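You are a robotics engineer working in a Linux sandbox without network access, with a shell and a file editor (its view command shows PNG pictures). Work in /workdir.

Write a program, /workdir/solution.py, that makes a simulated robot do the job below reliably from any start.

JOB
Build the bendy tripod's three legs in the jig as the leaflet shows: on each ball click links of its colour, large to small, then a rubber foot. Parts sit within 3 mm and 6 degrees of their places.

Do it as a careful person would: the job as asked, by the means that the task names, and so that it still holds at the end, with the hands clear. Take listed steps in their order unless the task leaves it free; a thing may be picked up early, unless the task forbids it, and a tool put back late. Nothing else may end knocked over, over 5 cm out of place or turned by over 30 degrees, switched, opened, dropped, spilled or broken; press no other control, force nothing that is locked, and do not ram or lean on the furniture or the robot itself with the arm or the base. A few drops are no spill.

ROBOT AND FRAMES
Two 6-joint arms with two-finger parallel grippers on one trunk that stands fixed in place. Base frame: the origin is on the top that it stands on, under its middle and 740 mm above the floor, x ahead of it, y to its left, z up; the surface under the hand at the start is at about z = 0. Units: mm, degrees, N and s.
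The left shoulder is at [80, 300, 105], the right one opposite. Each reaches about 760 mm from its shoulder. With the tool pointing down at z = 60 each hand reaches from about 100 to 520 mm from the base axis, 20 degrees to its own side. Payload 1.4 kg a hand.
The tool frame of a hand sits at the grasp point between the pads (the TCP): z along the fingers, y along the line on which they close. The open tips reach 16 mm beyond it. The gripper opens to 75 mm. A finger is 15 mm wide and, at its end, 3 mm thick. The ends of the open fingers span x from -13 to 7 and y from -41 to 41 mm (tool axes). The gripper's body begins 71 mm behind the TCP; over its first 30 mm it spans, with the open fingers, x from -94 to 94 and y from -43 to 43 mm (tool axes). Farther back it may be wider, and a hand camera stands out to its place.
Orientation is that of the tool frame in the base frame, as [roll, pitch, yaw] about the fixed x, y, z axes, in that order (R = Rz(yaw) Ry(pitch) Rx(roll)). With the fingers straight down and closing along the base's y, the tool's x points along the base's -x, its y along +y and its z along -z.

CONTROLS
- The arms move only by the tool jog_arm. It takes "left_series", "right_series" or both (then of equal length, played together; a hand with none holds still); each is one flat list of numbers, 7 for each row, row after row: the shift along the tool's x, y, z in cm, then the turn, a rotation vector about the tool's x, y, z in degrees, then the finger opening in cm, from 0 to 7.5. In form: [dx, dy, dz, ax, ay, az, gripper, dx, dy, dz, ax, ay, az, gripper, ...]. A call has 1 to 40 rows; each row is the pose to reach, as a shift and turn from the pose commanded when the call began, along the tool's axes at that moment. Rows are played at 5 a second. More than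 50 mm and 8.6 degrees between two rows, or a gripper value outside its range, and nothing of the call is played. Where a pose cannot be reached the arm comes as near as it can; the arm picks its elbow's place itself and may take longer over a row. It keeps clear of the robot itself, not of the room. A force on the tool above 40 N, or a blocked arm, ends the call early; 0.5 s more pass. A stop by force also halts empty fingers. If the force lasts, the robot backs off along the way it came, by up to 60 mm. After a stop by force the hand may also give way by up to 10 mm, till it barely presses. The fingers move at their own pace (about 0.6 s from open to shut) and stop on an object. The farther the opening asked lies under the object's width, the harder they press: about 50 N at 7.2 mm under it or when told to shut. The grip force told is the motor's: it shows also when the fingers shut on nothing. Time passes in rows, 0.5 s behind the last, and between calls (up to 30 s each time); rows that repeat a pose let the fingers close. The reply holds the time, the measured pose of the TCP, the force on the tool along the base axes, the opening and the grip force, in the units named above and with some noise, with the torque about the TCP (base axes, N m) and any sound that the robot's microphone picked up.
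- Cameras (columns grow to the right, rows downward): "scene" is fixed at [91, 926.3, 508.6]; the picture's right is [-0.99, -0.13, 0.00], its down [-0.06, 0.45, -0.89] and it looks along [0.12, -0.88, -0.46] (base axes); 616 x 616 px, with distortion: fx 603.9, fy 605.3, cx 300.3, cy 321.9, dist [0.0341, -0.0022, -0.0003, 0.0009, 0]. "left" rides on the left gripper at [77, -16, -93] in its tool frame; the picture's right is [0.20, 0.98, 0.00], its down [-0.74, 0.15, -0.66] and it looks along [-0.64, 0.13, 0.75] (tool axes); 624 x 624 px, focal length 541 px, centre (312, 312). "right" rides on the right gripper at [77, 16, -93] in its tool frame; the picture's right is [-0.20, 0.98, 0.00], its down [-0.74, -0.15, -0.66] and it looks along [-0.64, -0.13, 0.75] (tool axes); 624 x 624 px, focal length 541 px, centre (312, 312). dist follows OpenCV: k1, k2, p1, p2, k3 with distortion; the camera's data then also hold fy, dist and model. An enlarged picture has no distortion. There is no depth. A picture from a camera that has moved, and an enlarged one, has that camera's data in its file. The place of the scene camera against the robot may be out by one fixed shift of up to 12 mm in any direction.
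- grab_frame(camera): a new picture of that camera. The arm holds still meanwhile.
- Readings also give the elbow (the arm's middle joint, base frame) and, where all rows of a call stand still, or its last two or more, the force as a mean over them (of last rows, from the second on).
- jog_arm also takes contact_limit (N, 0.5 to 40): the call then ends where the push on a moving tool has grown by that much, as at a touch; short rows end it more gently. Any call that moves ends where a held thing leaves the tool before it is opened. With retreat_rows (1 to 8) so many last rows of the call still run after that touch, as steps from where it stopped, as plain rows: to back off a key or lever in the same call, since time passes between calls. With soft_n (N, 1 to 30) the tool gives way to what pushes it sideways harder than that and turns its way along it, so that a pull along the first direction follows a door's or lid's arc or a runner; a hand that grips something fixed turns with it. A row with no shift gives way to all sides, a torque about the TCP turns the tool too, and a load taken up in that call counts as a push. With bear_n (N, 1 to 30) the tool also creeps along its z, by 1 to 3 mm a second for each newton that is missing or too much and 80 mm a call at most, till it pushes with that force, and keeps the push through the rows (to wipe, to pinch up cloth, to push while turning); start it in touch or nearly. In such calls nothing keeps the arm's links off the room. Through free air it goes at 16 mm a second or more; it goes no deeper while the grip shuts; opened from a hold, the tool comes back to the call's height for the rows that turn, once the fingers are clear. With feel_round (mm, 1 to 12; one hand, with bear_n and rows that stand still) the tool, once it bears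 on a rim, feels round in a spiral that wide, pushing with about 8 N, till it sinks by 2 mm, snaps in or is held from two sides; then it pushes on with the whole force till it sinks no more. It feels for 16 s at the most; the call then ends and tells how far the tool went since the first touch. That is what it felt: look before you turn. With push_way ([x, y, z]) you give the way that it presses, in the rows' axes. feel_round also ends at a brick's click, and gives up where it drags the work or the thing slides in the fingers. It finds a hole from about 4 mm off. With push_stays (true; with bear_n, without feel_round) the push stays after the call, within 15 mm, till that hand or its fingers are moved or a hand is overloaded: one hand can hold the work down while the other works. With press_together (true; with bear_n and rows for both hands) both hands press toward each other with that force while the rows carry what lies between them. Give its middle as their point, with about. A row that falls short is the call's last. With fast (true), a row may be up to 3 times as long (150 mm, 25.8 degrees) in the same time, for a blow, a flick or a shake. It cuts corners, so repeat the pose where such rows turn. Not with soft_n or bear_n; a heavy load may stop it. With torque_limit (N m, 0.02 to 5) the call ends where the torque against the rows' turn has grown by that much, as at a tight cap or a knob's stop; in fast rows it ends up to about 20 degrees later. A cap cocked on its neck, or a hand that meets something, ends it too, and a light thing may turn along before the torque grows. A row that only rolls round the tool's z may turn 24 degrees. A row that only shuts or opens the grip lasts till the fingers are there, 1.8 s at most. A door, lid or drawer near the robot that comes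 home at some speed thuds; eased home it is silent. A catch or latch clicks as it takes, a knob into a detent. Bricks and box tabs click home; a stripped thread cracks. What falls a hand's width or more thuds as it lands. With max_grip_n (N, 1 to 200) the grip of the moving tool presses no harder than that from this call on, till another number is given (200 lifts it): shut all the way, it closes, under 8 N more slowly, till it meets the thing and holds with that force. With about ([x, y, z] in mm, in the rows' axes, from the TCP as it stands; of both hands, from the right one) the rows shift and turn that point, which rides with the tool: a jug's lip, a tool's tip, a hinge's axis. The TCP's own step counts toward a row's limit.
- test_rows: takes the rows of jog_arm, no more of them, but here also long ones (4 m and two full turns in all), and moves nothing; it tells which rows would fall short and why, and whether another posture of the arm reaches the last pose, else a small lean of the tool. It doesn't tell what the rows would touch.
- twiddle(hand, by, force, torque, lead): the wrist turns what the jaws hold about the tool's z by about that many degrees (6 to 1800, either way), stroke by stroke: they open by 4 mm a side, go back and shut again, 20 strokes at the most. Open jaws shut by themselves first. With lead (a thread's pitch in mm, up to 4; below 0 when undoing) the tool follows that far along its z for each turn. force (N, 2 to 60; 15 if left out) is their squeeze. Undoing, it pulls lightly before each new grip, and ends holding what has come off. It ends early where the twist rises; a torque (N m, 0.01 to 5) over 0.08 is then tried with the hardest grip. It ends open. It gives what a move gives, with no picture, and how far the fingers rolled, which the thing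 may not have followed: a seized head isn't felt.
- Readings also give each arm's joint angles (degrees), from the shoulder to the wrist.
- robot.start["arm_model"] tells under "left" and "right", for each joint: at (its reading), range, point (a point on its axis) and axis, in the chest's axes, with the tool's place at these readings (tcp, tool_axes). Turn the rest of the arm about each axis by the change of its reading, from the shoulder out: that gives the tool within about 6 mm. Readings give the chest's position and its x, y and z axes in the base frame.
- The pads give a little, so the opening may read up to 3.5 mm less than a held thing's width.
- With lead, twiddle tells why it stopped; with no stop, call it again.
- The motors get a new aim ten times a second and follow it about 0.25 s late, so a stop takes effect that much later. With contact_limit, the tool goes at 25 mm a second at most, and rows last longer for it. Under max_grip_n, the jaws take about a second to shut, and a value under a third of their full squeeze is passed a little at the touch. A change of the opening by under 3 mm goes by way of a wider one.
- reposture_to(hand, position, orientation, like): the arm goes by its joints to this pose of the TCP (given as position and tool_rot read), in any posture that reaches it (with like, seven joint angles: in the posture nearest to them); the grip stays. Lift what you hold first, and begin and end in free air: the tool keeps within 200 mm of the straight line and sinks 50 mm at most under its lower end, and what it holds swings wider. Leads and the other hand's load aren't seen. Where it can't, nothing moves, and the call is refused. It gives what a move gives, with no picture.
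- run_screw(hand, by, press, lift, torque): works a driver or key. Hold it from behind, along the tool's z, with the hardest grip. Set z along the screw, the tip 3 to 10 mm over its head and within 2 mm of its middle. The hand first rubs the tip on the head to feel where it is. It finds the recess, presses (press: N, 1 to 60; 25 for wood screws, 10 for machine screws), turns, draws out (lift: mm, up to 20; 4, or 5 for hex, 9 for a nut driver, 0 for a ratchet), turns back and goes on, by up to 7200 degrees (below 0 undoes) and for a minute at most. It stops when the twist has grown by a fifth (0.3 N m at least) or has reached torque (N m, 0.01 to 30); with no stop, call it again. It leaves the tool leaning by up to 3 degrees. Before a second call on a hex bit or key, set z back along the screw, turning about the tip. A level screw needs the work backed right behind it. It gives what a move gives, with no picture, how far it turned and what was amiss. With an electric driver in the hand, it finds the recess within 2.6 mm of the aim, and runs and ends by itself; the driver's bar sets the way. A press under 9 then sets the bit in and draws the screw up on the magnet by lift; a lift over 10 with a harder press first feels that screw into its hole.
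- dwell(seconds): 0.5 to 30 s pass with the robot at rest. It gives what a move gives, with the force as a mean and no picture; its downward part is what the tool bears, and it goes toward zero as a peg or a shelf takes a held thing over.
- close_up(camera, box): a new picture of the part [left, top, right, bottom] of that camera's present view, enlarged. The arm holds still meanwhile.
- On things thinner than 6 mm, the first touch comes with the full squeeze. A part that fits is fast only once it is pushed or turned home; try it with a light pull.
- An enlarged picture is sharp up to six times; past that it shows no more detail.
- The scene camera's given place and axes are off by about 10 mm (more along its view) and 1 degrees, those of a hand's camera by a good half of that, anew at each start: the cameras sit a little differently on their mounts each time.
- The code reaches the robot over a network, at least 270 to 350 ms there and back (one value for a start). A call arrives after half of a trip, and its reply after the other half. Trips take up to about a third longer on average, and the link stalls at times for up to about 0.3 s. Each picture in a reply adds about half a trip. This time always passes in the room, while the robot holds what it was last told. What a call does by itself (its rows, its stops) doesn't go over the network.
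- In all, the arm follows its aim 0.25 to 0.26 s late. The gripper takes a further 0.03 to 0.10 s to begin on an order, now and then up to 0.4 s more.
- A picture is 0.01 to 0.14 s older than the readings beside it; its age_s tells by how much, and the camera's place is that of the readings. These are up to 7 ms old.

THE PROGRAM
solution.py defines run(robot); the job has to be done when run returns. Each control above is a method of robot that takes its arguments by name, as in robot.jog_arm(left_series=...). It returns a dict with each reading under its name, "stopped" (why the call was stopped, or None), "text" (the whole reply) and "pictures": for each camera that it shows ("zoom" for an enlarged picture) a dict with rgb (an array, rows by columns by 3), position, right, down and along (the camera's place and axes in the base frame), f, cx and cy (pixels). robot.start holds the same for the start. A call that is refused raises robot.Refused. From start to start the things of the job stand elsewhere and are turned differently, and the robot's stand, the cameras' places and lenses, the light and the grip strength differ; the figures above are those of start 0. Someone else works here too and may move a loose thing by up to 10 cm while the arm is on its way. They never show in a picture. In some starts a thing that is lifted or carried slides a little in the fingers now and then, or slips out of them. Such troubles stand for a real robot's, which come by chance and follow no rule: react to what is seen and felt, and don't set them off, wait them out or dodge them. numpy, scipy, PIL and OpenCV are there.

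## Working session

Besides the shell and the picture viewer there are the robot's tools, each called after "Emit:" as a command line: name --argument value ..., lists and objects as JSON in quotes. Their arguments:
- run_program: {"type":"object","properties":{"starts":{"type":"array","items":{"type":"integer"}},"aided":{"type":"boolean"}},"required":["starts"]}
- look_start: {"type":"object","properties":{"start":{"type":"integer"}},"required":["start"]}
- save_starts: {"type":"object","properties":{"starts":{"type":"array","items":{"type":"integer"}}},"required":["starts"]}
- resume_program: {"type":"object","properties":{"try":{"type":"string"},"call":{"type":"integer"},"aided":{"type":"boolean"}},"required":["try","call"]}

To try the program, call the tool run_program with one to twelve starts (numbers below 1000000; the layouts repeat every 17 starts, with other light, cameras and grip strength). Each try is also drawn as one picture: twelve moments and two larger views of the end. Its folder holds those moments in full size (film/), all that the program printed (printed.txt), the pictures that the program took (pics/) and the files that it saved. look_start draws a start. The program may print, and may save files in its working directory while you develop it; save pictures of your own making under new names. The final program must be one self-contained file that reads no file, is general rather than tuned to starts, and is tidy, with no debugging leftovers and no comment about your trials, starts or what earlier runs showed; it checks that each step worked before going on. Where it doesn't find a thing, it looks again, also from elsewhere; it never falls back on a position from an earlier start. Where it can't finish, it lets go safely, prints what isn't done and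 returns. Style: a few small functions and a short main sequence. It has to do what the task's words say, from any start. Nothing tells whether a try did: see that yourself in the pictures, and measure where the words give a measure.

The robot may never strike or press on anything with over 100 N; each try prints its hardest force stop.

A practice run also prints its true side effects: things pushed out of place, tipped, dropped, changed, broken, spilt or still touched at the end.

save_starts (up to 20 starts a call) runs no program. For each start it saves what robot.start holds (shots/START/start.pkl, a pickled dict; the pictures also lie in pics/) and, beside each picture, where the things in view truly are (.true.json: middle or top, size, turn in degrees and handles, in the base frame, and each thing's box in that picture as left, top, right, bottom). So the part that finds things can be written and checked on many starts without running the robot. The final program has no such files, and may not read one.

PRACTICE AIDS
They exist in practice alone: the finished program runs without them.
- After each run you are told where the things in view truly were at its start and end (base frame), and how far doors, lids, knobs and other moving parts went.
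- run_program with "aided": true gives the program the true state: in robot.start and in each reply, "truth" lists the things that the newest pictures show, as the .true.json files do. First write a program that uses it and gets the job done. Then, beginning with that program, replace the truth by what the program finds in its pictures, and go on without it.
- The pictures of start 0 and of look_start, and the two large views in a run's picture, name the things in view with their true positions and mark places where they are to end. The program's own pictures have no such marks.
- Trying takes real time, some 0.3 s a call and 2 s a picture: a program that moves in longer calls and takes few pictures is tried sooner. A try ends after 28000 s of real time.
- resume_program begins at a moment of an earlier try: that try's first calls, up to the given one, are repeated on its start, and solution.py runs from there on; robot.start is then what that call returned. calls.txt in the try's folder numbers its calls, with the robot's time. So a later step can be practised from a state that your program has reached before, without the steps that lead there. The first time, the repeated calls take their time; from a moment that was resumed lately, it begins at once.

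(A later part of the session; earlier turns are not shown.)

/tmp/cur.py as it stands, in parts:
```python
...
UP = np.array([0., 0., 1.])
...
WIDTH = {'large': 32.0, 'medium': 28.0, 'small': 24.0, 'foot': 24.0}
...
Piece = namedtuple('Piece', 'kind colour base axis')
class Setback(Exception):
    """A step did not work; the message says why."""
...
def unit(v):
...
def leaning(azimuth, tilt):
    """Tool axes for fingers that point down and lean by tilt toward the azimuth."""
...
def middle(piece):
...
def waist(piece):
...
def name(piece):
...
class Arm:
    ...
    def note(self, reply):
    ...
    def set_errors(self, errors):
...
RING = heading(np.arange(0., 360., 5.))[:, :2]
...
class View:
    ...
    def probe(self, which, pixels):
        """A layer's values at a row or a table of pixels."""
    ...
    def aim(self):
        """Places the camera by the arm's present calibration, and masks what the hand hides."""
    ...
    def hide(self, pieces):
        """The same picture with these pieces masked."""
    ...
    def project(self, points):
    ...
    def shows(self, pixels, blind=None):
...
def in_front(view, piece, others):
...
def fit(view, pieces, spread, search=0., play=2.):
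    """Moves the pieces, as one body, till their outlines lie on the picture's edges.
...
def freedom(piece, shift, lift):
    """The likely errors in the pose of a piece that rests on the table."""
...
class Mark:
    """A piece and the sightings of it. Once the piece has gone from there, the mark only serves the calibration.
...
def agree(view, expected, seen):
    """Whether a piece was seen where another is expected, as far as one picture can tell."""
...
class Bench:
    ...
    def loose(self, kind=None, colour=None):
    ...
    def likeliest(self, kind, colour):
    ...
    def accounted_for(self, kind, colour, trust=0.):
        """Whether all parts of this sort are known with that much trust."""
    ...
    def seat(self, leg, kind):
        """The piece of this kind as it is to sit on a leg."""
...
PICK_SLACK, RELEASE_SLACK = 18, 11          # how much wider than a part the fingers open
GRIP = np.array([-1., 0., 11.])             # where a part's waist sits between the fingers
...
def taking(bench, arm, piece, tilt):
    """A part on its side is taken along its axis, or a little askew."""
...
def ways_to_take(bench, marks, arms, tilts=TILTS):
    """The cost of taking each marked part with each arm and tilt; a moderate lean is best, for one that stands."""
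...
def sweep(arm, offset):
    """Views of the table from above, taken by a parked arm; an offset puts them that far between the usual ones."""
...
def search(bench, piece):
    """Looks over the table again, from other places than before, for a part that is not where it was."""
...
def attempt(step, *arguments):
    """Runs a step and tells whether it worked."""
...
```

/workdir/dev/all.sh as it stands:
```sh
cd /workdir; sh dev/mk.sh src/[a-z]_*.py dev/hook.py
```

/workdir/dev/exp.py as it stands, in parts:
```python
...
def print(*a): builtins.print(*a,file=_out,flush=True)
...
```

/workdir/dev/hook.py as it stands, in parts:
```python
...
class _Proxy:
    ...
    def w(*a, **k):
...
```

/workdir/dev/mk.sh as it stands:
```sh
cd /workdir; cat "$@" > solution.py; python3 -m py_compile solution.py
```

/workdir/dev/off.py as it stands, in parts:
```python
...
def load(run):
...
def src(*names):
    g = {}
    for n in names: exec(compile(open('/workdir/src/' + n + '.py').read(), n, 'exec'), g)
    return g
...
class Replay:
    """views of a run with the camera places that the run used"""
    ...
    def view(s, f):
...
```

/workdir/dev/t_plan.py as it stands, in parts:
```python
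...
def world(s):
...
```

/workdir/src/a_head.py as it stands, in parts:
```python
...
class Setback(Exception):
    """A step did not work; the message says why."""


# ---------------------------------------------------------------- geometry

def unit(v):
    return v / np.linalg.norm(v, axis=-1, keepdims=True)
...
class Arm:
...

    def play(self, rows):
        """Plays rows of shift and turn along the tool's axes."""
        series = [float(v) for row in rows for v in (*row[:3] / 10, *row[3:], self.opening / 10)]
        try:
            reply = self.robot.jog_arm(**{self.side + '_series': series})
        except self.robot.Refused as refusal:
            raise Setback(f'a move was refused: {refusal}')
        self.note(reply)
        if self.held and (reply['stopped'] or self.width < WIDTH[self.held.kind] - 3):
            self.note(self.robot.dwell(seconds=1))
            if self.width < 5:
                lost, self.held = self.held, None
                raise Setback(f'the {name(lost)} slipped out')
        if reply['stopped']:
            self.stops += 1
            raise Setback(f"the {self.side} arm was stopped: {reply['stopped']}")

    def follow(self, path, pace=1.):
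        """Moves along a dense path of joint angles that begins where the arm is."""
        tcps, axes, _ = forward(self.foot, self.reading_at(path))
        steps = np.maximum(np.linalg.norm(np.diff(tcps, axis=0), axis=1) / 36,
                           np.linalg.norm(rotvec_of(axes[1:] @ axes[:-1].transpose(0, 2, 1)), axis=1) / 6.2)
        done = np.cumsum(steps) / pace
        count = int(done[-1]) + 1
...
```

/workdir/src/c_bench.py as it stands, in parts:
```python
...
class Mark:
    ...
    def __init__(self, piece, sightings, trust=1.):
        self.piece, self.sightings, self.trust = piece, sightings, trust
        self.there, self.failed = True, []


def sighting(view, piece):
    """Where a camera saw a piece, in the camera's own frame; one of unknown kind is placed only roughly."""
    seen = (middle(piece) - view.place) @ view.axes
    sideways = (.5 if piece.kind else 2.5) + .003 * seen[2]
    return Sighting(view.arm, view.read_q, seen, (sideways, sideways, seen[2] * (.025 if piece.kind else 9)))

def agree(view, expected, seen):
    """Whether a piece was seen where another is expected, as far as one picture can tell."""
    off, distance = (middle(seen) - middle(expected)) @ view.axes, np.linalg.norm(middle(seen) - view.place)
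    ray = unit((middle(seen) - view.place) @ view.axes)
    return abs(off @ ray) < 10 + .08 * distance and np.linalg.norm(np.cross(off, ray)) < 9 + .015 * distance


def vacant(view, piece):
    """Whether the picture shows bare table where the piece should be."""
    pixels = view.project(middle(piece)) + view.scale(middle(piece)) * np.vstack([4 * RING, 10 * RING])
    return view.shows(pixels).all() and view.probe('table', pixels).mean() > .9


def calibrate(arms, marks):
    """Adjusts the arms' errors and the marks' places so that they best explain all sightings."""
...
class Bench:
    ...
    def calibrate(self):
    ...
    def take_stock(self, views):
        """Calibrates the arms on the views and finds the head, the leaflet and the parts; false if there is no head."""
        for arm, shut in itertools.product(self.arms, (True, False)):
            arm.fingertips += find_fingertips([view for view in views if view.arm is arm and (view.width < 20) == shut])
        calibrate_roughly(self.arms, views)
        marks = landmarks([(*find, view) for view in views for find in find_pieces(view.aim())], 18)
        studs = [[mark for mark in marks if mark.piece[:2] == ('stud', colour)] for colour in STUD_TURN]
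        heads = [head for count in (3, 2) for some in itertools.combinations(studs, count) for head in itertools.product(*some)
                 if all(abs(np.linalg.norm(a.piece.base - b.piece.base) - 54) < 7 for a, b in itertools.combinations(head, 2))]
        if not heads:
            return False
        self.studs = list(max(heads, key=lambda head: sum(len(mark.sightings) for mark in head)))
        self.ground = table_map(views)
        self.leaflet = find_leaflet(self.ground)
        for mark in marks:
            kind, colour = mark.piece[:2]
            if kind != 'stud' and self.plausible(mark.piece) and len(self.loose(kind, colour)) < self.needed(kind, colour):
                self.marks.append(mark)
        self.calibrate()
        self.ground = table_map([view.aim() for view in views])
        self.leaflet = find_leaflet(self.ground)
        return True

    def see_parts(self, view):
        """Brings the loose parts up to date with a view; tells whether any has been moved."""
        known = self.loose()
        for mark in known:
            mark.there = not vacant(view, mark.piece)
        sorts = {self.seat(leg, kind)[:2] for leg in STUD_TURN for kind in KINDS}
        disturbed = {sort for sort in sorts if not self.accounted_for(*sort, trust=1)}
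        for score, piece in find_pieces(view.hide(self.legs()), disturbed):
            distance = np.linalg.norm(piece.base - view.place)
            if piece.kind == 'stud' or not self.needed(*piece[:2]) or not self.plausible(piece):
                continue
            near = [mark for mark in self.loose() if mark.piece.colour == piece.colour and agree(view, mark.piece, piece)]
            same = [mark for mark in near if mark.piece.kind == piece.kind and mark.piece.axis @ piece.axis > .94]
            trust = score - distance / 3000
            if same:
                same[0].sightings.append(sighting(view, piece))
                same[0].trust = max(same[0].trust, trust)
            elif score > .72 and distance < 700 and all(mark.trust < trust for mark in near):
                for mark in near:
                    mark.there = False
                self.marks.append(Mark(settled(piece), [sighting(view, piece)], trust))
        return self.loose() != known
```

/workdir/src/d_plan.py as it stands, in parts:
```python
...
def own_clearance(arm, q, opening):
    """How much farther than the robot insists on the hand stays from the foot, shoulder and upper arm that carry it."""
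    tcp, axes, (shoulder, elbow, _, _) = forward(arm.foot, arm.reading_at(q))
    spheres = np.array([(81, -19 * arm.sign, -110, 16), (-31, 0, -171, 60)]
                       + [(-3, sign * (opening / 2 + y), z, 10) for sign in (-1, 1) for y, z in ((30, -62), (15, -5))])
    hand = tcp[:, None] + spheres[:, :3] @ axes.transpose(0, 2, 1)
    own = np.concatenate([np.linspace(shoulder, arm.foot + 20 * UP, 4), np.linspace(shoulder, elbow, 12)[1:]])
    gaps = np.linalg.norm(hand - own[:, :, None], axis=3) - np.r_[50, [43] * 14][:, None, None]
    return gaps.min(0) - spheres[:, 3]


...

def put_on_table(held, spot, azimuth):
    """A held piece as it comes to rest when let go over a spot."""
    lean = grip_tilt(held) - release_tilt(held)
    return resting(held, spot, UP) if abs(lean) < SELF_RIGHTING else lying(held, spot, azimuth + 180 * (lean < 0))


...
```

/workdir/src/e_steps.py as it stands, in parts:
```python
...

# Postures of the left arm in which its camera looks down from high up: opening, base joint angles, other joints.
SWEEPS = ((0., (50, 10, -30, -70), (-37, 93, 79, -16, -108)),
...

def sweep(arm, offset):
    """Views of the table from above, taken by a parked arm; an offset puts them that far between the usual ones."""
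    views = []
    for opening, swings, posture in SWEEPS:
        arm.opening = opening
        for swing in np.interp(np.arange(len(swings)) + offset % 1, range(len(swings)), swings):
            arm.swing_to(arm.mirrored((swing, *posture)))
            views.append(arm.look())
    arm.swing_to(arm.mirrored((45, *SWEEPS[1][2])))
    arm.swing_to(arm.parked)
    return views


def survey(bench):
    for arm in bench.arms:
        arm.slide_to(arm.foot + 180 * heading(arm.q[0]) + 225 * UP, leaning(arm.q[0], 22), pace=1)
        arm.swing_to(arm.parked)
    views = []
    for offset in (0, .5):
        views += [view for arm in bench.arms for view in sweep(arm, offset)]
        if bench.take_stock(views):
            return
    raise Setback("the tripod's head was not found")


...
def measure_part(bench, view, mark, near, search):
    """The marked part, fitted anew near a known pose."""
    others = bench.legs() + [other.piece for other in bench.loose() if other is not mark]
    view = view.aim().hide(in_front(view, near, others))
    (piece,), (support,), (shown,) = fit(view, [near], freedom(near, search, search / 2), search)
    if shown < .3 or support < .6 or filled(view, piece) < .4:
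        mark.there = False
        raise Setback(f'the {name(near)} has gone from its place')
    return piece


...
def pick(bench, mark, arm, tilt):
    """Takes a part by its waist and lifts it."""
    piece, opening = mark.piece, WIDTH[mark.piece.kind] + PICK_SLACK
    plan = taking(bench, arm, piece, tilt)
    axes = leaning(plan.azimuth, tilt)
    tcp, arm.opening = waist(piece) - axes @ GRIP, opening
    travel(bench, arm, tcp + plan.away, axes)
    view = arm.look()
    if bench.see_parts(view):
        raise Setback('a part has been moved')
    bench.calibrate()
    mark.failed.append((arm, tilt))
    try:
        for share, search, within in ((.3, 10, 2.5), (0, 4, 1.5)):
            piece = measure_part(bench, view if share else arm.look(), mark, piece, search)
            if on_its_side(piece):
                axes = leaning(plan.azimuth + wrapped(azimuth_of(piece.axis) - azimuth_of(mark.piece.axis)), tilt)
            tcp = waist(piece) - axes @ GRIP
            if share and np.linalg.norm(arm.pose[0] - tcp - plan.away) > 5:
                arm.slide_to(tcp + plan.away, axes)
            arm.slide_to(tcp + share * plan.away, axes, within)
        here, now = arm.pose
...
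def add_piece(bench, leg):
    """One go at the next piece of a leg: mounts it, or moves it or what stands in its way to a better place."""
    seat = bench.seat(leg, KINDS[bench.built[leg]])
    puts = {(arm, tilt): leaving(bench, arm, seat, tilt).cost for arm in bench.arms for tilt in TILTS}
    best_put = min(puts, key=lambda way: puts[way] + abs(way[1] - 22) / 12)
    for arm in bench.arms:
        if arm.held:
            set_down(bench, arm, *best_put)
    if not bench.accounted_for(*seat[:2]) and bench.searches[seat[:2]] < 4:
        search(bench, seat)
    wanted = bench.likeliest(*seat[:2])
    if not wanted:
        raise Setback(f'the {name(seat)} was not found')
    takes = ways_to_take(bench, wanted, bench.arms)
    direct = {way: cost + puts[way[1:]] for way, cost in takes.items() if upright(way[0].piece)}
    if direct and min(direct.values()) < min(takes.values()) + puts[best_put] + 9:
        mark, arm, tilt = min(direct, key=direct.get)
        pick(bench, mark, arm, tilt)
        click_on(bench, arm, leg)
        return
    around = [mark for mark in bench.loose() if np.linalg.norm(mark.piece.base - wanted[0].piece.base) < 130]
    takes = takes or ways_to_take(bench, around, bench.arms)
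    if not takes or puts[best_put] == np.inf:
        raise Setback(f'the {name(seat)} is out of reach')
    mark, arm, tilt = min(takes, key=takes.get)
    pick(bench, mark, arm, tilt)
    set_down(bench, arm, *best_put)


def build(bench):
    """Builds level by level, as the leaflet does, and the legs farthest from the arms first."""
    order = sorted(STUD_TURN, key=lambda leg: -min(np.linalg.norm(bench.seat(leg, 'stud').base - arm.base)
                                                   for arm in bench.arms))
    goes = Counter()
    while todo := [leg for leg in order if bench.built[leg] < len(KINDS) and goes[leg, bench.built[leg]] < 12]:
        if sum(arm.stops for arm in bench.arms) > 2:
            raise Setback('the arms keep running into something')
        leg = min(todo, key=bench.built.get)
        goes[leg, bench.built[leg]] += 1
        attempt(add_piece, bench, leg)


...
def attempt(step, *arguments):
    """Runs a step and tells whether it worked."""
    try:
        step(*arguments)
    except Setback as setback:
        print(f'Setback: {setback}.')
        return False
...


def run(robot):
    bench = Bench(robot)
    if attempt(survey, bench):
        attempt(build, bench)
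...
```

View /workdir/start0/pics/000_scene.png

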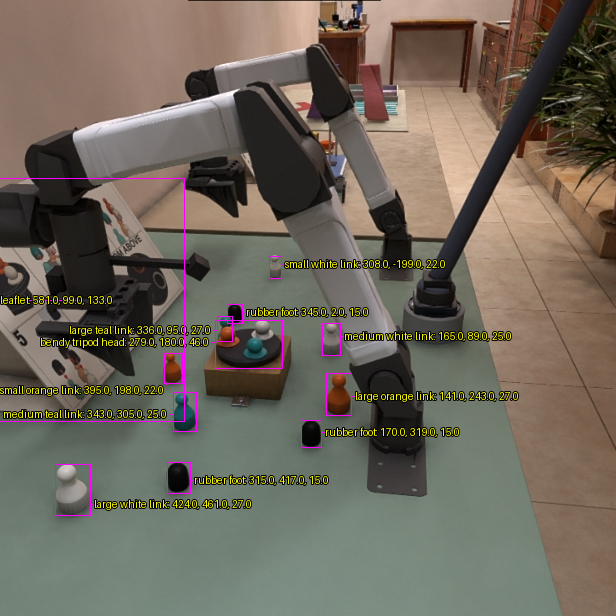

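```bash
cd /workdir; export OMP_NUM_THREADS=1; cat > /tmp/h.py <<'E'
import sys; sys.path.insert(0,'/workdir/dev'); from t_plan import *
foot=np.array([60,300,0.])
for q in ([56.1,-31.5,150.7,48.1,-31,58.3],[55.6,-31.2,150.6,47.7,-30.5,57.9],[66.5,-27.3,148.2,55.6,-39.6,78.1]):
    q=np.array(q); P,A,J=g['forward'](foot,q); print(P+A@[81,-19,-110]-foot, P+A@[89,-18,-105]-foot)
# the lowest camera places over the plate which were not refused
rows=[]
for run in sorted(glob.glob('runs/0[12]*_start*')):
    try: L,F=pickle.load(open(run+'/log.pkl','rb'))
    except Exception as e: continue
    robot=types.SimpleNamespace(start=L[0][2]); arms={s:g['Arm'](robot,s) for s in ('left','right')}
    for i,(n,k,r) in enumerate(L):
        if n=='jog_arm':
            s='left' if 'left_series' in k else 'right'; a=arms[s]; a.note(r); P,A=a.read_pose
            c=(P+A@[81,-19*a.sign,-110]-a.foot)
            d=g['beyond'](abs(c[0])-36,abs(c[1])-100,c[2]-20)-16
            if abs(c[1])>45: rows.append((d,run,i,c,'would meet' in r['text']))
for r in sorted(rows,key=lambda r:r[0])[:25]: print(round(r[0],1),*r[1:])
E
python3 /tmp/h.py
```

```text
[ 1.1 99.  78.4] [-2.8 99.8 69.8]
[ 2.2 99.8 78.7] [ -1.8 100.7  70.1]
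[ -8.7 120.8  71.1] [-11.5 121.9  62.1]
25.5 runs/021_start25 409 [  44.9 -112.6   58.5] False
25.5 runs/021_start25 408 [  44.9 -112.4   58.6] False
34.8 runs/023_start43 590 [ 36.9 104.4  70.6] False
35.2 runs/023_start43 591 [ 37.  104.8  70.9] False
36.2 runs/021_start25 410 [  43.6 -111.1   70.5] False
38.4 runs/019_start15 303 [ 45.6 -98.4  73.6] False
38.6 runs/019_start15 302 [ 45.9 -98.6  73.7] False
38.9 runs/023_start43 582 [ -8.9 120.6  70.9] True
39.9 runs/020_start29 381 [55.4 76.1 72.4] False
40.2 runs/020_start29 382 [56.  76.2 72.5] False
40.6 runs/020_start29 380 [54.8 76.7 73.4] False
40.7 runs/020_start29 383 [57.1 76.1 72.6] False
40.8 runs/020_start29 378 [54.9 76.7 73.5] False
40.8 runs/020_start29 379 [54.9 76.7 73.5] False
41.1 runs/023_start43 580 [-10.8 121.   73.1] False
41.2 runs/021_start31 161 [  9.7 -91.4  77.2] False
41.6 runs/021_start31 162 [  9.7 -91.6  77.6] False
41.6 runs/021_start31 351 [  23.  -126.3   71.3] False
41.9 runs/021_start31 163 [ 11.  -90.   77.9] False
41.9 runs/021_start25 406 [  51.3 -103.    75.8] False
42.0 runs/020_start29 377 [54.5 77.  74.9] True
42.1 runs/021_start31 164 [ 10.7 -90.2  78.1] False
42.1 runs/021_start31 350 [  23.2 -126.7   71.6] False
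42.4 runs/023_start43 572 [ 1.1 99.2 78.4] True
42.6 runs/023_start43 574 [ 2.  99.9 78.6] True
```

```bash
cd /workdir; export OMP_NUM_THREADS=1; grep survey runs/023_start48/dbg.txt | head -1; cat dev/t_fallen.py | head -40; cat dev/t_lying.py; python3 dev/ov.py runs/023_start48 2 500 516 519; grep -n "truly\|small orange" runs/023_start48/*.txt | head -5; python3 - <<'E'
import sys; sys.path.insert(0,'/workdir/dev'); from off import *
L,F=load('runs/023_start48')
for i in (516,519): print([t for t in L[i][2]['truth'] if 'small orange' in t['name'] or 'leaflet' in t['name']])
E
```

```text
60 survey (array([275.6, 127. ,   0. ]), np.float64(-0.4142571677020051)) (array([492., 196.,   0.]), np.float64(-4.0)) 12 [ 1.1 -0.2 -1.  -5.6 -3.8  0.8  0.4  0.2  0.7  0.8 -8.   7.7  0.1  0.3  0.3 -0.1  0.8  1.2 -1.1] [-0.  -0.6 -0.8 -0.7 -0.6 -1.   0.4  0.3  0.5  0.3 10.2 -2.1 -6.5  0.2  0.  -0.4 -0.8 -1.2  0.8]
import sys; sys.path.insert(0,'/workdir/dev'); from off import *
import collections
g=src('a_head','b_vision','c_bench'); ALL={(k,c) for k in g['KINDS'] for c in ('orange','teal','white','black')}; res=[]
for run in sys.argv[1:]:
    R=Replay(g,run); S=[f for f in R.F if f[0]=='sweep']; B=[f for f in R.F if f[0]=='bench'][0]
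    for a,e in zip(R.arms.values(),B[1]): a.set_errors(e)
    T={}
    for n,k,r in R.L[S[0][1]:]:
        for t in r.get('truth') or []:
            if 'link' in t['name'] or 'foot' in t['name']: T[t['name'],round(t['centre'][0]/8),round(t['centre'][1]/8)]=t
    t0=time.time(); per=collections.defaultdict(list)
    for f in S:
        v=R.raw(f[1]).aim()
        for sc,p in g['find_pieces'](v,ALL):
            if p.kind=='stud': continue
            c=p.base+p.axis*{'large':27,'medium':25,'small':22,'foot':15}[p.kind]; k=min(T,key=lambda k:np.linalg.norm(np.array(T[k]['centre'])-c)); t=T[k]; d=np.linalg.norm(np.array(t['centre'])-c)
            tl=np.degrees(np.arccos(p.axis[2])); dist=np.linalg.norm(p.base-v.place)
            good=t['name']==g['name'](p) and abs(tl-t['tilt'])<30 and d<20
            per[k if d<35 else ('none',0,0)].append((sc,dist,good,f"{'' if good else '!'+p.kind[0]+p.colour[0]+str(round(tl))+'_'}{sc*100:.0f}@{dist/10:.0f}"+(f"/{g['azimuth_of'](p.axis):.0f}" if 50<tl<130 else ''),f[1]))
    print('==',run,round(time.time()-t0),'s')
    for k in [*T,('none',0,0)]:
        if k[0]=='none' or T[k]['tilt'] or any(not x[2] for x in per[k]): print(' ',k[0],k in T and (T[k]['centre'],T[k]['tilt']),*[x[3] for x in sorted(per[k],reverse=True)],flush=True)
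import sys; sys.path.insert(0,'/workdir/dev'); from t_plan import *
ok=0; N=list(range(int(sys.argv[1]),int(sys.argv[2])))
for n in N:
    rng=np.random.default_rng(n); b=world(n%17); level=rng.integers(4); leg=rng.choice(list(b.built))
    for k in b.built: b.built[k]=level
    b.marks=[m for m in b.marks if g['KINDS'].index(m.piece.kind)>=level]
    seat=b.seat(leg,g['KINDS'][level]); c=b.loose(*seat[:2])
    if not c: continue
    for m in c: m.there=False
    while True:
        u=rng.uniform(0,1); spot=u*c[0].piece.base+(1-u)*b.head[0]+rng.normal(0,70,3)*(1,1,0)
        if b.distance(spot)>30 and 90<spot[0]<650 and abs(spot[1])<560: break
    az=rng.uniform(-180,180); p=g['lying'](seat,spot,az) if n%8 else g['resting'](seat,spot,-UP); b.marks.append(Mark(p,[])); out=simulate(b); t0=time.time()
    for go in range(6):
        try: g['add_piece'](b,leg)
        except g['Setback'] as e: out.append('!!'+str(e)); break
        if b.built[leg]>level: ok+=1; break
    print(n,round(time.time()-t0),'OK ' if b.built[leg]>level else 'BAD',spot[:2],round(az),f'd{b.fixed_distance(spot):.0f}',re.sub(r' v\d/\d\d+','',' '.join(out))[:230],flush=True)
print(ok,len(N))
runs/023_start48/dbg.txt:131:436 PICK small orange link [296.2 525.6   0. ]  left 27 clock 849.7
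runs/023_start48/dbg.txt:133:439 PICK small orange link [296.2 525.6   0. ]  left 27 clock 858.7
runs/023_start48/dbg.txt:135:445   SETBACK in measure_part the small orange link has gone from its place 0.99/0.26
runs/023_start48/dbg.txt:136:447   SETBACK in pick the small orange link has gone from its place 
runs/023_start48/dbg.txt:137:447 PICK small orange link [295.5 542.    0. ]  left 27 clock 872.6
[{'name': 'small orange link', 'centre': [366.0, 322.0, 11.0], 'size': [25.0, 24.0, 44.0], 'yaw': -49.0, 'tilt': 105, 'foot_top_z': [-10.0, 32.0]}, {'name': 'leaflet', 'centre': [588.0, 197.0, 133.0], 'size': [420.0, 193.0, 265.0], 'yaw': -94.0, 'tilt': 0, 'foot_top_z': [0.0, 265.0]}]
[{'name': 'small orange link', 'centre': [366.0, 322.0, 11.0], 'size': [25.0, 24.0, 44.0], 'yaw': -49.0, 'tilt': 105, 'foot_top_z': [-10.0, 32.0]}, {'name': 'leaflet', 'centre': [588.0, 197.0, 133.0], 'size': [420.0, 193.0, 265.0], 'yaw': -94.0, 'tilt': 0, 'foot_top_z': [0.0, 265.0]}]
```

View /workdir/pics/a.png

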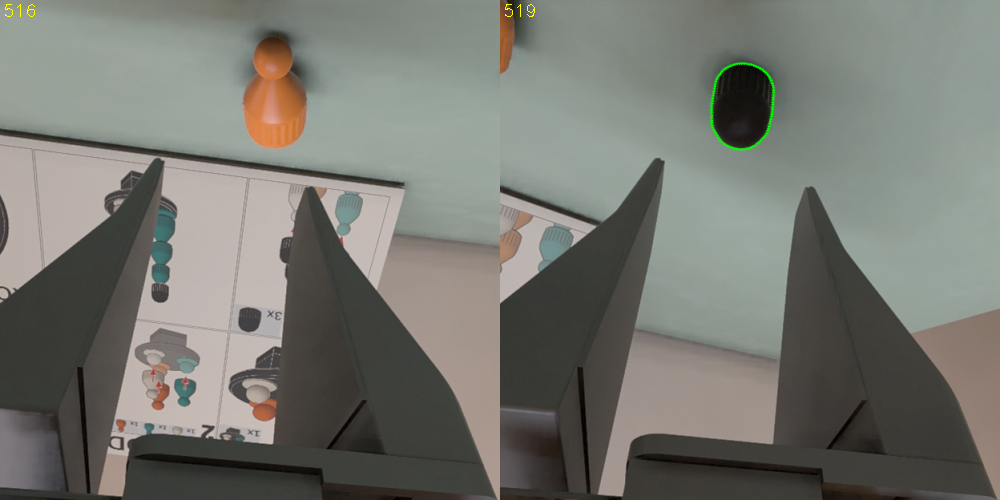

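```bash
cd /workdir; export OMP_NUM_THREADS=1; cat > /tmp/h.py <<'E'
import sys; sys.path.insert(0,'/workdir/dev'); from t_plan import *
R=Replay(g,'runs/023_start48')
E=[np.array([1.1,-0.2,-1.,-5.6,-3.8,0.8,0.4,0.2,0.7,0.8,-8.,7.7,0.1,0.3,0.3,-0.1,0.8,1.2,-1.1]),np.array([-0.,-0.6,-0.8,-0.7,-0.6,-1.,0.4,0.3,0.5,0.3,10.2,-2.1,-6.5,0.2,0.,-0.4,-0.8,-1.2,0.8])]
for a,e in zip(R.arms.values(),E): a.set_errors(e)
v=R.raw(516).aim()
F=g['find_pieces'](v,{('small','orange')})
for s,p in F: print(s,p,g['settled'](p), g['azimuth_of'](p.axis))
b=world(48%17)
for a,e in zip(b.arms,E): a.set_errors(e)
print(b.head,b.leaflet)
b.studs=[Mark(Piece('stud',k,np.array([275.6,127,0])+31*g['heading'](-.4+a),UP),[]) for k,a in g['STUD_TURN'].items()]; b.leaflet=(np.array([492.,196,0]),-4.)
b.marks=[]; b.built=dict.fromkeys(b.built,2)
p=g['settled'](F[0][1]); m=Mark(p,[]); b.marks.append(m)
for az in (g['azimuth_of'](p.axis),165,175,185):
    m.piece=g['lying'](p,g['waist'](p),az); print(az,{(w[1].side,w[2]):round(c,1) for w,c in g['ways_to_take'](b,[m],b.arms).items()})
E
python3 /tmp/h.py
```

```text
0.9433687194814158 Piece(kind='small', colour='orange', base=array([386.4, 325.6,  15.6]), axis=array([-1. , -0.1, -0.2])) Piece(kind='small', colour='orange', base=array([386.3, 325.6,  16. ]), axis=array([-1. , -0.1, -0.2])) -177.02772155996595
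(array([279., 130.,   0.]), np.float64(1.006127599547252e-14)) (array([491.7, 203.7,   0. ]), -4.0)
-177.02772155996595 {('left', 0): np.float64(19.0), ('left', 12): np.float64(19.0), ('left', 17): np.float64(19.0), ('left', 22): np.float64(19.0), ('left', 27): np.float64(19.0), ('left', 32): np.float64(19.0), ('left', 38): np.float64(19.0), ('left', 45): np.float64(4.1)}
165 {('left', 0): np.float64(19.1), ('left', 12): np.float64(19.1), ('left', 17): np.float64(19.1), ('left', 22): np.float64(19.1), ('left', 27): np.float64(19.1), ('left', 32): np.float64(19.1), ('left', 38): np.float64(19.1), ('left', 45): np.float64(4.3)}
175 {('left', 0): np.float64(19.0), ('left', 12): np.float64(19.0), ('left', 17): np.float64(19.0), ('left', 22): np.float64(19.0), ('left', 27): np.float64(19.0), ('left', 32): np.float64(19.0), ('left', 38): np.float64(19.0), ('left', 45): np.float64(4.2)}
185 {('left', 0): np.float64(19.0), ('left', 12): np.float64(19.0), ('left', 17): np.float64(19.0), ('left', 22): np.float64(19.0), ('left', 27): np.float64(19.0), ('left', 32): np.float64(19.0), ('left', 38): np.float64(19.0), ('left', 45): np.float64(4.1)}
```

```bash
cd /workdir; export OMP_NUM_THREADS=1; cat > /tmp/h.py <<'E'
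import sys; sys.path.insert(0,'/workdir/dev'); from off import *
L,F=load('runs/023_start48')
for i in range(451,462):
    n,k,r=L[i]
    if 'clock' in r: print(i,n,len(k.get('left_series',[]))//7,r['clock'],r['left_position'],r['left_gripper_width'],r['stopped'],[l for l in r['text'].splitlines() if 'heard' in l])
E
python3 /tmp/h.py; grep -n "slipped\|thud\|left the" runs/022_start4*/dbg.txt runs/023*/dbg.txt | cut -c1-170 | head -50; grep -c . runs/02[0-3]*/printed.txt; grep -h "Setback" runs/019*/printed.txt runs/02[01]*/printed.txt | sort | uniq -c
```

```text
452 jog_arm 2 886.1 [294.8, 517.3, 14.6] 41.8 None []
453 jog_arm 1 887.2 [293.5, 518.0, 14.1] 41.8 None []
454 jog_arm 2 888.7 [293.3, 517.8, 12.6] 23.7 None []
455 jog_arm 1 889.8 [293.1, 516.3, 21.0] 23.7 None []
456 jog_arm 4 891.6 [271.8, 498.5, 78.8] 23.7 None []
458 jog_arm 7 895.3 [251.0, 310.0, 167.5] 0.0 None ['heard: thud']
459 dwell 0 897.2 [250.9, 309.5, 167.4] 0.0 None []
460 jog_arm 6 898.9 [251.4, 310.4, 168.2] 0.0 stopped in row 1 (left hand): the held thing left the tool; the commanded pose is now the measured one []
461 jog_arm 6 901.8 [178.4, 393.5, 220.1] 0.0 None []
runs/022_start40/dbg.txt:17:104    !! None ['heard: thud']
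runs/022_start40/dbg.txt:23:117    !! None ['heard: thud']
runs/022_start40/dbg.txt:31:136    !! None ['heard: thud']
runs/022_start40/dbg.txt:47:179    !! None ['heard: thud']
runs/022_start41/dbg.txt:7:74    !! None ['heard: thud']
runs/022_start41/dbg.txt:13:87    !! None ['heard: thud']
runs/022_start41/dbg.txt:19:104    !! None ['heard: thud']
runs/022_start41/dbg.txt:25:118    !! None ['heard: thud']
runs/022_start41/dbg.txt:38:152    !! None ['heard: thud, thud']
runs/022_start42/dbg.txt:21:104    !! None ['heard: thud, thud']
runs/022_start42/dbg.txt:29:121    !! None ['heard: thud']
runs/022_start42/dbg.txt:40:149    !! None ['heard: thud']
runs/022_start43/dbg.txt:21:117   SETBACK in pick the medium orange link slipped out 
runs/022_start44/dbg.txt:24:125    !! None ['heard: thud']
runs/022_start44/dbg.txt:35:154    !! None ['heard: thud']
runs/022_start44/dbg.txt:46:185    !! None ['heard: thud']
runs/022_start44/dbg.txt:52:200    !! None ['heard: thud']
runs/022_start45/dbg.txt:7:73    !! None ['heard: thud']
runs/022_start45/dbg.txt:23:122    !! None ['heard: thud']
runs/022_start45/dbg.txt:34:157    !! None ['heard: thud, thud']
runs/022_start45/dbg.txt:40:174    !! None ['heard: thud']
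runs/022_start45/dbg.txt:46:191    !! None ['heard: thud']
runs/022_start45/dbg.txt:52:204    !! None ['heard: thud']
runs/023_start43/dbg.txt:113:282   SETBACK in click_on the small white link slipped out 
runs/023_start46/dbg.txt:38:131    !! None ['heard: thud']
runs/023_start46/dbg.txt:39:134   SETBACK in click_on the large teal link slipped out 
runs/023_start46/dbg.txt:73:230   SETBACK in click_on the medium orange link slipped out 
runs/023_start46/dbg.txt:82:275   SETBACK in click_on the medium orange link slipped out 
runs/023_start46/dbg.txt:181:490   SETBACK in click_on the rubber foot slipped out 
runs/023_start47/dbg.txt:55:172    !! None ['heard: thud, thud']
runs/023_start47/dbg.txt:56:175   SETBACK in click_on the medium orange link slipped out 
runs/023_start47/dbg.txt:103:302   SETBACK in click_on the medium teal link slipped out 
runs/023_start47/dbg.txt:157:433    !! None ['heard: thud, thud']
runs/023_start47/dbg.txt:158:436   SETBACK in click_on the small teal link slipped out 
runs/023_start47/dbg.txt:175:507   SETBACK in click_on the small teal link slipped out 
runs/023_start48/dbg.txt:23:100    !! None ['heard: thud, thud']
runs/023_start48/dbg.txt:24:103   SETBACK in click_on the large white link slipped out 
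runs/023_start48/dbg.txt:63:230   SETBACK in click_on the medium orange link slipped out 
runs/023_start48/dbg.txt:72:274   SETBACK in click_on the medium orange link slipped out 
runs/023_start48/dbg.txt:81:317   SETBACK in click_on the medium orange link slipped out 
runs/023_start48/dbg.txt:142:458    !! None ['heard: thud']
runs/023_start48/dbg.txt:143:459   SETBACK in click_on the small orange link slipped out 
runs/023_start48/dbg.txt:145:460    !! stopped in row 1 (left hand): the held thing left the tool; the commanded pose is now the measured one []
runs/023_start48/dbg.txt:146:460   SETBACK in search the left arm was stopped: stopped in row 1 (left hand): the held thing left the tool; the commanded pose is now the m
runs/023_start49/dbg.txt:100:263   SETBACK in click_on the small orange link slipped out 
runs/023_start49/dbg.txt:169:421   SETBACK in click_on the rubber foot slipped out 
runs/023_start50/dbg.txt:38:142    !! None ['heard: thud, thud']
runs/023_start50/dbg.txt:39:145   SETBACK in click_on the large teal link slipped out 
runs/020_start20/printed.txt:1
runs/020_start27/printed.txt:1
runs/020_start28/printed.txt:1
runs/020_start29/printed.txt:1
runs/021_start22/printed.txt:2
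runs/021_start23/printed.txt:2
runs/021_start25/printed.txt:1
runs/021_start26/printed.txt:2
runs/021_start30/printed.txt:1
runs/021_start31/printed.txt:2
runs/021_start33/printed.txt:1
runs/021_start38/printed.txt:1
runs/022_start40/printed.txt:1
runs/022_start41/printed.txt:2
runs/022_start42/printed.txt:3
runs/022_start43/printed.txt:4
runs/022_start44/printed.txt:1
runs/022_start45/printed.txt:1
runs/023_start43/printed.txt:15
runs/023_start46/printed.txt:6
runs/023_start47/printed.txt:6
runs/023_start48/printed.txt:15
runs/023_start49/printed.txt:4
runs/023_start50/printed.txt:3
      4 Setback: a part has been moved.
      1 Setback: the large white link did not snap on.
      1 Setback: the left arm fell short.
```

```bash
cd /workdir; export OMP_NUM_THREADS=1; cat dev/ed.py; cat > /tmp/e.py <<'E'
import sys; sys.path.insert(0,'/workdir/dev'); from ed import *
def rep(f,a,b):
    p='/workdir/src/'+f+'.py'; s=open(p).read(); assert s.count(a)==1,(f,a,s.count(a)); open(p,'w').write(s.replace(a,b))
rep('a_head','''    """A step did not work; the message says why."""
''','''    """A step did not work; the message says why."""


class DeadEnd(Setback):
    """A setback that another go would meet again."""
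''')
rep('a_head','''    def play(self, rows):
        """Plays rows of shift and turn along the tool's axes."""
        series''','''    def jog(self, rows):
        """Sends rows of shift and turn along the tool's axes; returns why they were stopped, if they were."""
        series''')
rep('a_head','''        self.note(reply)
        if self.held and (reply['stopped'] or self.width < WIDTH[self.held.kind] - 3):
            self.note(self.robot.dwell(seconds=1))
            if self.width < 5:
                lost, self.held = self.held, None
                raise Setback(f'the {name(lost)} slipped out')
        if reply['stopped']:
            self.stops += 1
            raise Setback(f"the {self.side} arm was stopped: {reply['stopped']}")
''','''        self.note(reply)
        return reply['stopped']

    def play(self, rows):
        """Jogs, and makes sure that nothing stopped the arm or left its fingers."""
        stopped = self.jog(rows)
        if self.held and (stopped or self.width < WIDTH[self.held.kind] - 3):
            self.note(self.robot.dwell(seconds=1))
            if self.width < 5:
                lost, self.held = self.held, None
                self.jog(np.outer((-3, -6), np.r_[UP, 0, 0, 0]))  # the robot cuts the first move after a loss short
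                raise Setback(f'the {name(lost)} slipped out')
        if stopped:
            self.stops += 1
            raise Setback(f'the {self.side} arm was stopped: {stopped}')
''')
rep('d_plan','''    own = np.concatenate([np.linspace(shoulder, arm.foot + 20 * UP, 4), np.linspace(shoulder, elbow, 12)[1:]])
    gaps = np.linalg.norm(hand - own[:, :, None], axis=3) - np.r_[50, [43] * 14][:, None, None]
''','''    plate = arm.foot + np.linspace((0, -90, 20), (0, 90, 20), 5)[:, None] + 0 * shoulder
    own = np.concatenate([np.linspace(shoulder, plate[2], 4)[:-1], np.linspace(shoulder, elbow, 12)[1:], plate])
    gaps = np.linalg.norm(hand - own[:, :, None], axis=3) - np.r_[50, [43] * 18][:, None, None]
''')
rep('c_bench','''def agree(view, expected, seen):
    """Whether a piece was seen where another is expected, as far as one picture can tell."""
    off, distance = (middle(seen) - middle(expected)) @ view.axes, np.linalg.norm(middle(seen) - view.place)
    ray = unit((middle(seen) - view.place) @ view.axes)
    return abs(off @ ray) < 10 + .08 * distance and np.linalg.norm(np.cross(off, ray)) < 9 + .015 * distance


def vacant(view, piece):
    """Whether the picture shows bare table where the piece should be."""
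    pixels = view.project(middle(piece)) + view.scale(middle(piece)) * np.vstack([4 * RING, 10 * RING])
    return view.shows(pixels).all() and view.probe('table', pixels).mean() > .9
''','''def offset(view, expected, seen):
    """How far from where it is expected a piece was seen, beyond what one picture leaves open."""
    off, sight = middle(seen) - middle(expected), middle(seen) - view.place
    distance = np.linalg.norm(sight)
    return max(abs(off @ unit(sight)) - .08 * distance, np.linalg.norm(np.cross(off, unit(sight))) - .015 * distance)


def vacant(view, piece):
    """Whether the picture shows, from near enough, bare table where the piece should be."""
    scale = view.scale(middle(piece))
    pixels = view.project(middle(piece)) + scale * np.vstack([4 * RING, 10 * RING])
    return scale > 1.2 and view.shows(pixels).all() and view.probe('table', pixels).mean() > .9
''')
rep('c_bench','''            near = [mark for mark in self.loose() if mark.piece.colour == piece.colour and agree(view, mark.piece, piece)]
            same = [mark for mark in near if mark.piece.kind == piece.kind and mark.piece.axis @ piece.axis > .94]
            trust = score - distance / 3000
''','''            trust = score - distance / 3000
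            offsets = {mark: offset(view, mark.piece, piece) for mark in self.loose() if mark.piece.colour == piece.colour}
            near = [mark for mark in sorted(offsets, key=offsets.get) if offsets[mark] < 21]
            same = [mark for mark in near if mark.piece.kind == piece.kind and mark.piece.axis @ piece.axis > .94
                    and (mark.trust >= trust or offsets[mark] < 9)]
''')
rep('e_steps','def sweep(arm, offset):\n    """Views of the table from above, taken by a parked arm; an offset puts them that far between the usual ones."""','def sweep(arm, between):\n    """Views of the table from above, taken by a parked arm; between puts them that far between the usual ones."""')
rep('e_steps','+ offset % 1','+ between % 1')
rep('e_steps','''    for offset in (0, .5):
        views += [view for arm in bench.arms for view in sweep(arm, offset)]''','''    for between in (0, .5):
        views += [view for arm in bench.arms for view in sweep(arm, between)]''')
rep('e_steps','''    (piece,), (support,), (shown,) = fit(view, [near], freedom(near, search, search / 2), search)''','''    (piece,), (support,), (shown,) = fit(view, [near], freedom(near, search, min(search / 2, 5)), search)''')
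rep('e_steps','((.3, 10, 2.5), (0, 4, 1.5))','((.3, 24, 2.5), (0, 4, 1.5))')
rep('e_steps','''    if not bench.accounted_for(*seat[:2]) and bench.searches[seat[:2]] < 4:
        search(bench, seat)
    wanted = bench.likeliest(*seat[:2])
    if not wanted:
        raise Setback(''','''    while not bench.accounted_for(*seat[:2]) and bench.searches[seat[:2]] < 4:
        search(bench, seat)
    wanted = bench.likeliest(*seat[:2])
    if not wanted:
        raise DeadEnd(''')
rep('e_steps','''    around = [mark for mark in bench.loose() if np.linalg.norm(mark.piece.base - wanted[0].piece.base) < 130]
    takes = takes or ways_to_take(bench, around, bench.arms)
    if not takes or puts[best_put] == np.inf:
        raise Setback(''','''    takes = takes or ways_to_take(bench, in_the_way(bench, wanted[0]), bench.arms)
    if not takes or puts[best_put] == np.inf:
        raise DeadEnd(''')
rep('d_plan','''def put_on_table(''','''def in_the_way(bench, wanted):
    """The loose parts round a wanted one, if it could be taken without them."""
    emptied = copy.copy(bench)
    emptied.marks = [wanted]
    if not ways_to_take(emptied, [wanted], bench.arms):
        return []
    return [mark for mark in bench.loose() if np.linalg.norm(mark.piece.base - wanted.piece.base) < 130]


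def put_on_table(''')
rep('e_steps','''goes[leg, bench.built[leg]] < 12]:''','''goes[leg, bench.built[leg]] < GOES]:''')
rep('e_steps','''        goes[leg, bench.built[leg]] += 1
        attempt(add_piece, bench, leg)
''','''        level = bench.built[leg]
        setback = attempt(add_piece, bench, leg)
        goes[leg, level] += GOES if isinstance(setback, DeadEnd) else 1
''')
rep('e_steps','''    """Runs a step and tells whether it worked."""''','''    """Runs a step; returns the setback that it met, if any."""''')
rep('e_steps','''        return False
    return True
''','''        return setback
''')
rep('e_steps','''    if attempt(survey, bench):''','''    if attempt(survey, bench) is None:''')
rep('e_steps','''# Postures of the left arm in''','''GOES = 12  # at each piece
# Postures of the left arm in''')
E
python3 /tmp/e.py; sh dev/all.sh; grep -n "agree" dev/*.py src/*.py
```

```text
def sub(path, *pairs):
    s=open('/workdir/'+path).read()
    for a,b in zip(pairs[::2],pairs[1::2]):
        assert a in s, a
        s=s.replace(a,b)
    open('/workdir/'+path,'w').write(s)
def between(path,a,b,new):
    s=open('/workdir/'+path).read(); i=s.index(a); j=s.index(b,i) if b else len(s); open('/workdir/'+path,'w').write(s[:i]+new+s[j:])
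```

```bash
cd /workdir; export OMP_NUM_THREADS=1; cat > dev/t_wide.py <<'E'
import sys; sys.path.insert(0,'/workdir/dev'); from off import *
g=src('a_head','b_vision'); rng=np.random.default_rng(0); res=[]
for run in sys.argv[1:]:
    R=Replay(g,run)
    for f in R.F:
        if f[0]!='measure_part': continue
        v,(p,)=R.view(f); d=np.linalg.norm(p.base-v.place)
        if d<150 or f[5][0]<.6: continue
        for amp in (3,12,21):
            near=p._replace(base=p.base*(1,1,0 if g['upright'](p) else 1)+amp*g['heading'](rng.uniform(0,360)))
            (q,),(s,),(sh,)=g['fit'](v,[near],g['freedom'](near,24,5),24)
            res.append((amp,np.linalg.norm(q.base-p.base),s-f[5][0],run,f[1],p.kind,p.colour))
for amp in (3,12,21):
    r=np.array([x[1:3] for x in res if x[0]==amp]); print(amp,len(r),np.percentile(r[:,0],[50,90,99,100]),np.percentile(r[:,1]*100,[0,1,10,50]))
for x in sorted(res,key=lambda x:-x[1])[:8]: print(x)
E
time python3 dev/t_wide.py runs/021_start* runs/023_start4[679]
```

```text
3 270 [0.1 0.2 0.6 8.9] [-29.6  -2.5  -0.5   0. ]
12 270 [ 0.1  0.3  7.6 13.1] [-37.2 -30.8  -0.9   0. ]
21 270 [ 0.1 12.2 21.1 22.4] [-63.3 -57.  -35.8   0. ]
(21, np.float64(22.448592975047504), np.float32(-0.41716912), 'runs/021_start22', 114, 'large', 'teal')
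(21, np.float64(21.688722831967727), np.float32(-0.221129), 'runs/021_start33', 378, 'foot', 'black')
(21, np.float64(21.350530050498744), np.float32(-0.45357567), 'runs/021_start25', 407, 'foot', 'black')
(21, np.float64(20.939707819856988), np.float32(-0.2680632), 'runs/021_start38', 373, 'foot', 'black')
(21, np.float64(20.147633102923738), np.float32(-0.56844795), 'runs/023_start49', 97, 'large', 'teal')
(21, np.float64(19.75235118037375), np.float32(-0.63313407), 'runs/021_start25', 100, 'large', 'teal')
(21, np.float64(19.045729926182187), np.float32(-0.51565635), 'runs/021_start26', 149, 'medium', 'orange')
(21, np.float64(18.830004857393533), np.float32(-0.5292341), 'runs/021_start33', 125, 'large', 'teal')
real	1m21.617s
user	1m19.731s
sys	0m0.768s
```

```bash
cd /workdir; export OMP_NUM_THREADS=1; (python3 dev/t_plan.py 0 1 2 3 4 5 6 7 8 > /tmp/p1.txt 2>&1 & python3 dev/t_plan.py 9 10 11 12 13 14 15 16 > /tmp/p2.txt 2>&1; wait); cat /tmp/p1.txt /tmp/p2.txt | cut -c1-400
```

```text
0 45 s 11 lo L0 38:6.7 v0/7 >-15:0.6 v1/9 |lt R32 30:0.4 v0/30 >8:8.3 v1/14 |mw R27 0:0.0 v1/8 >0:0.1 v1/17 |fb L0 38:0.6 v1/19 RELAY[356. 356.]t0:0.0 v0/21 
1 49 s 12 
2 55 s 12 
3 52 s 13 fb L0 38:0.6 v1/22 RELAY[308. 452.]t0:0.0 v0/26 |fb L-12 15:0.2 v1/25 RELAY[260. 524.]t-12:0.6 v0/36 
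4 51 s 13 fb L-32 38:3.3 v1/28 RELAY[260. 476.]t-32:2.3 v0/28 
5 49 s 12 
6 46 s 10 
7 53 s 12 st R0 -75:5.3 v1/16 RELAY[140. -52.]t0:0.0 v2/22 
8 45 s 11 
9 40 s 9 
10 43 s 11 
11 44 s 10 
12 50 s 11 
13 48 s 12 
14 46 s 11 
15 44 s 12 
16 46 s 12 
```

```bash
cd /workdir; export OMP_NUM_THREADS=1; cat > /tmp/e.py <<'E'
import sys; sys.path.insert(0,'/workdir/dev'); from ed import *
sub('src/e_steps.py','((.3, 24, 2.5), (0, 4, 1.5))','((.3, 10, 2.5), (0, 4, 1.5))','min(search / 2, 5)','search / 2',
'''    piece, opening = mark.piece, WIDTH[mark.piece.kind] + PICK_SLACK
    plan = taking(bench, arm, piece, tilt)
    axes = leaning(plan.azimuth, tilt)
    tcp, arm.opening = waist(piece) - axes @ GRIP, opening
''','''    plan, opening = taking(bench, arm, mark.piece, tilt), WIDTH[mark.piece.kind] + PICK_SLACK
    axes = leaning(plan.azimuth, tilt)
    tcp, arm.opening = waist(mark.piece) - axes @ GRIP, opening
''','''    bench.calibrate()
    mark.failed.append((arm, tilt))
''','''    bench.calibrate()
    piece = mark.as_shown_in(view.aim())
    mark.failed.append((arm, tilt))
''','    view = view.aim().hide(in_front(view, near, others))','    view = view.hide(in_front(view, near, others))')
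sub('src/c_bench.py','''        self.there, self.failed = True, []
''','''        self.there, self.failed = True, []

    def as_shown_in(self, view):
        """The piece where a view has sighted it, or else where it is thought to be."""
        seen = [view.place + view.axes @ s.seen for s in self.sightings if s.read_q is view.read_q]
        return self.piece._replace(base=self.piece.base + (seen[0] - middle(self.piece) if seen else 0))
''')
E
python3 /tmp/e.py; sh dev/all.sh; sed -n '/^def pick/,/^def press/p' src/e_steps.py
```

```text
def pick(bench, mark, arm, tilt):
    """Takes a part by its waist and lifts it."""
    plan, opening = taking(bench, arm, mark.piece, tilt), WIDTH[mark.piece.kind] + PICK_SLACK
    axes = leaning(plan.azimuth, tilt)
    tcp, arm.opening = waist(mark.piece) - axes @ GRIP, opening
    travel(bench, arm, tcp + plan.away, axes)
    view = arm.look()
    if bench.see_parts(view):
        raise Setback('a part has been moved')
    bench.calibrate()
    piece = mark.as_shown_in(view.aim())
    mark.failed.append((arm, tilt))
    try:
        for share, search, within in ((.3, 10, 2.5), (0, 4, 1.5)):
            piece = measure_part(bench, view if share else arm.look(), mark, piece, search)
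            if on_its_side(piece):
                axes = leaning(plan.azimuth + wrapped(azimuth_of(piece.axis) - azimuth_of(mark.piece.axis)), tilt)
            tcp = waist(piece) - axes @ GRIP
            if share and np.linalg.norm(arm.pose[0] - tcp - plan.away) > 5:
                arm.slide_to(tcp + plan.away, axes)
            arm.slide_to(tcp + share * plan.away, axes, within)
        here, now = arm.pose
        arm.set_fingers(0)
        mark.there = False
        if abs(arm.width - WIDTH[piece.kind]) > 2:
            arm.set_fingers(opening)
            raise Setback(f'the fingers did not close on the {name(piece)}')
        arm.held = piece._replace(base=(piece.base - here) @ now * (1, 0, 1), axis=unit(piece.axis @ now * (1, 0, 1)))
        arm.slide_to(tcp + 12 * UP, axes)
    finally:
        arm.slide_to(tcp + plan.away + 5 * UP, axes)
        if not arm.held:
            bench.see_parts(arm.look())
    measure_held(arm, arm.look())


def press(arm, tcp, limit):
```

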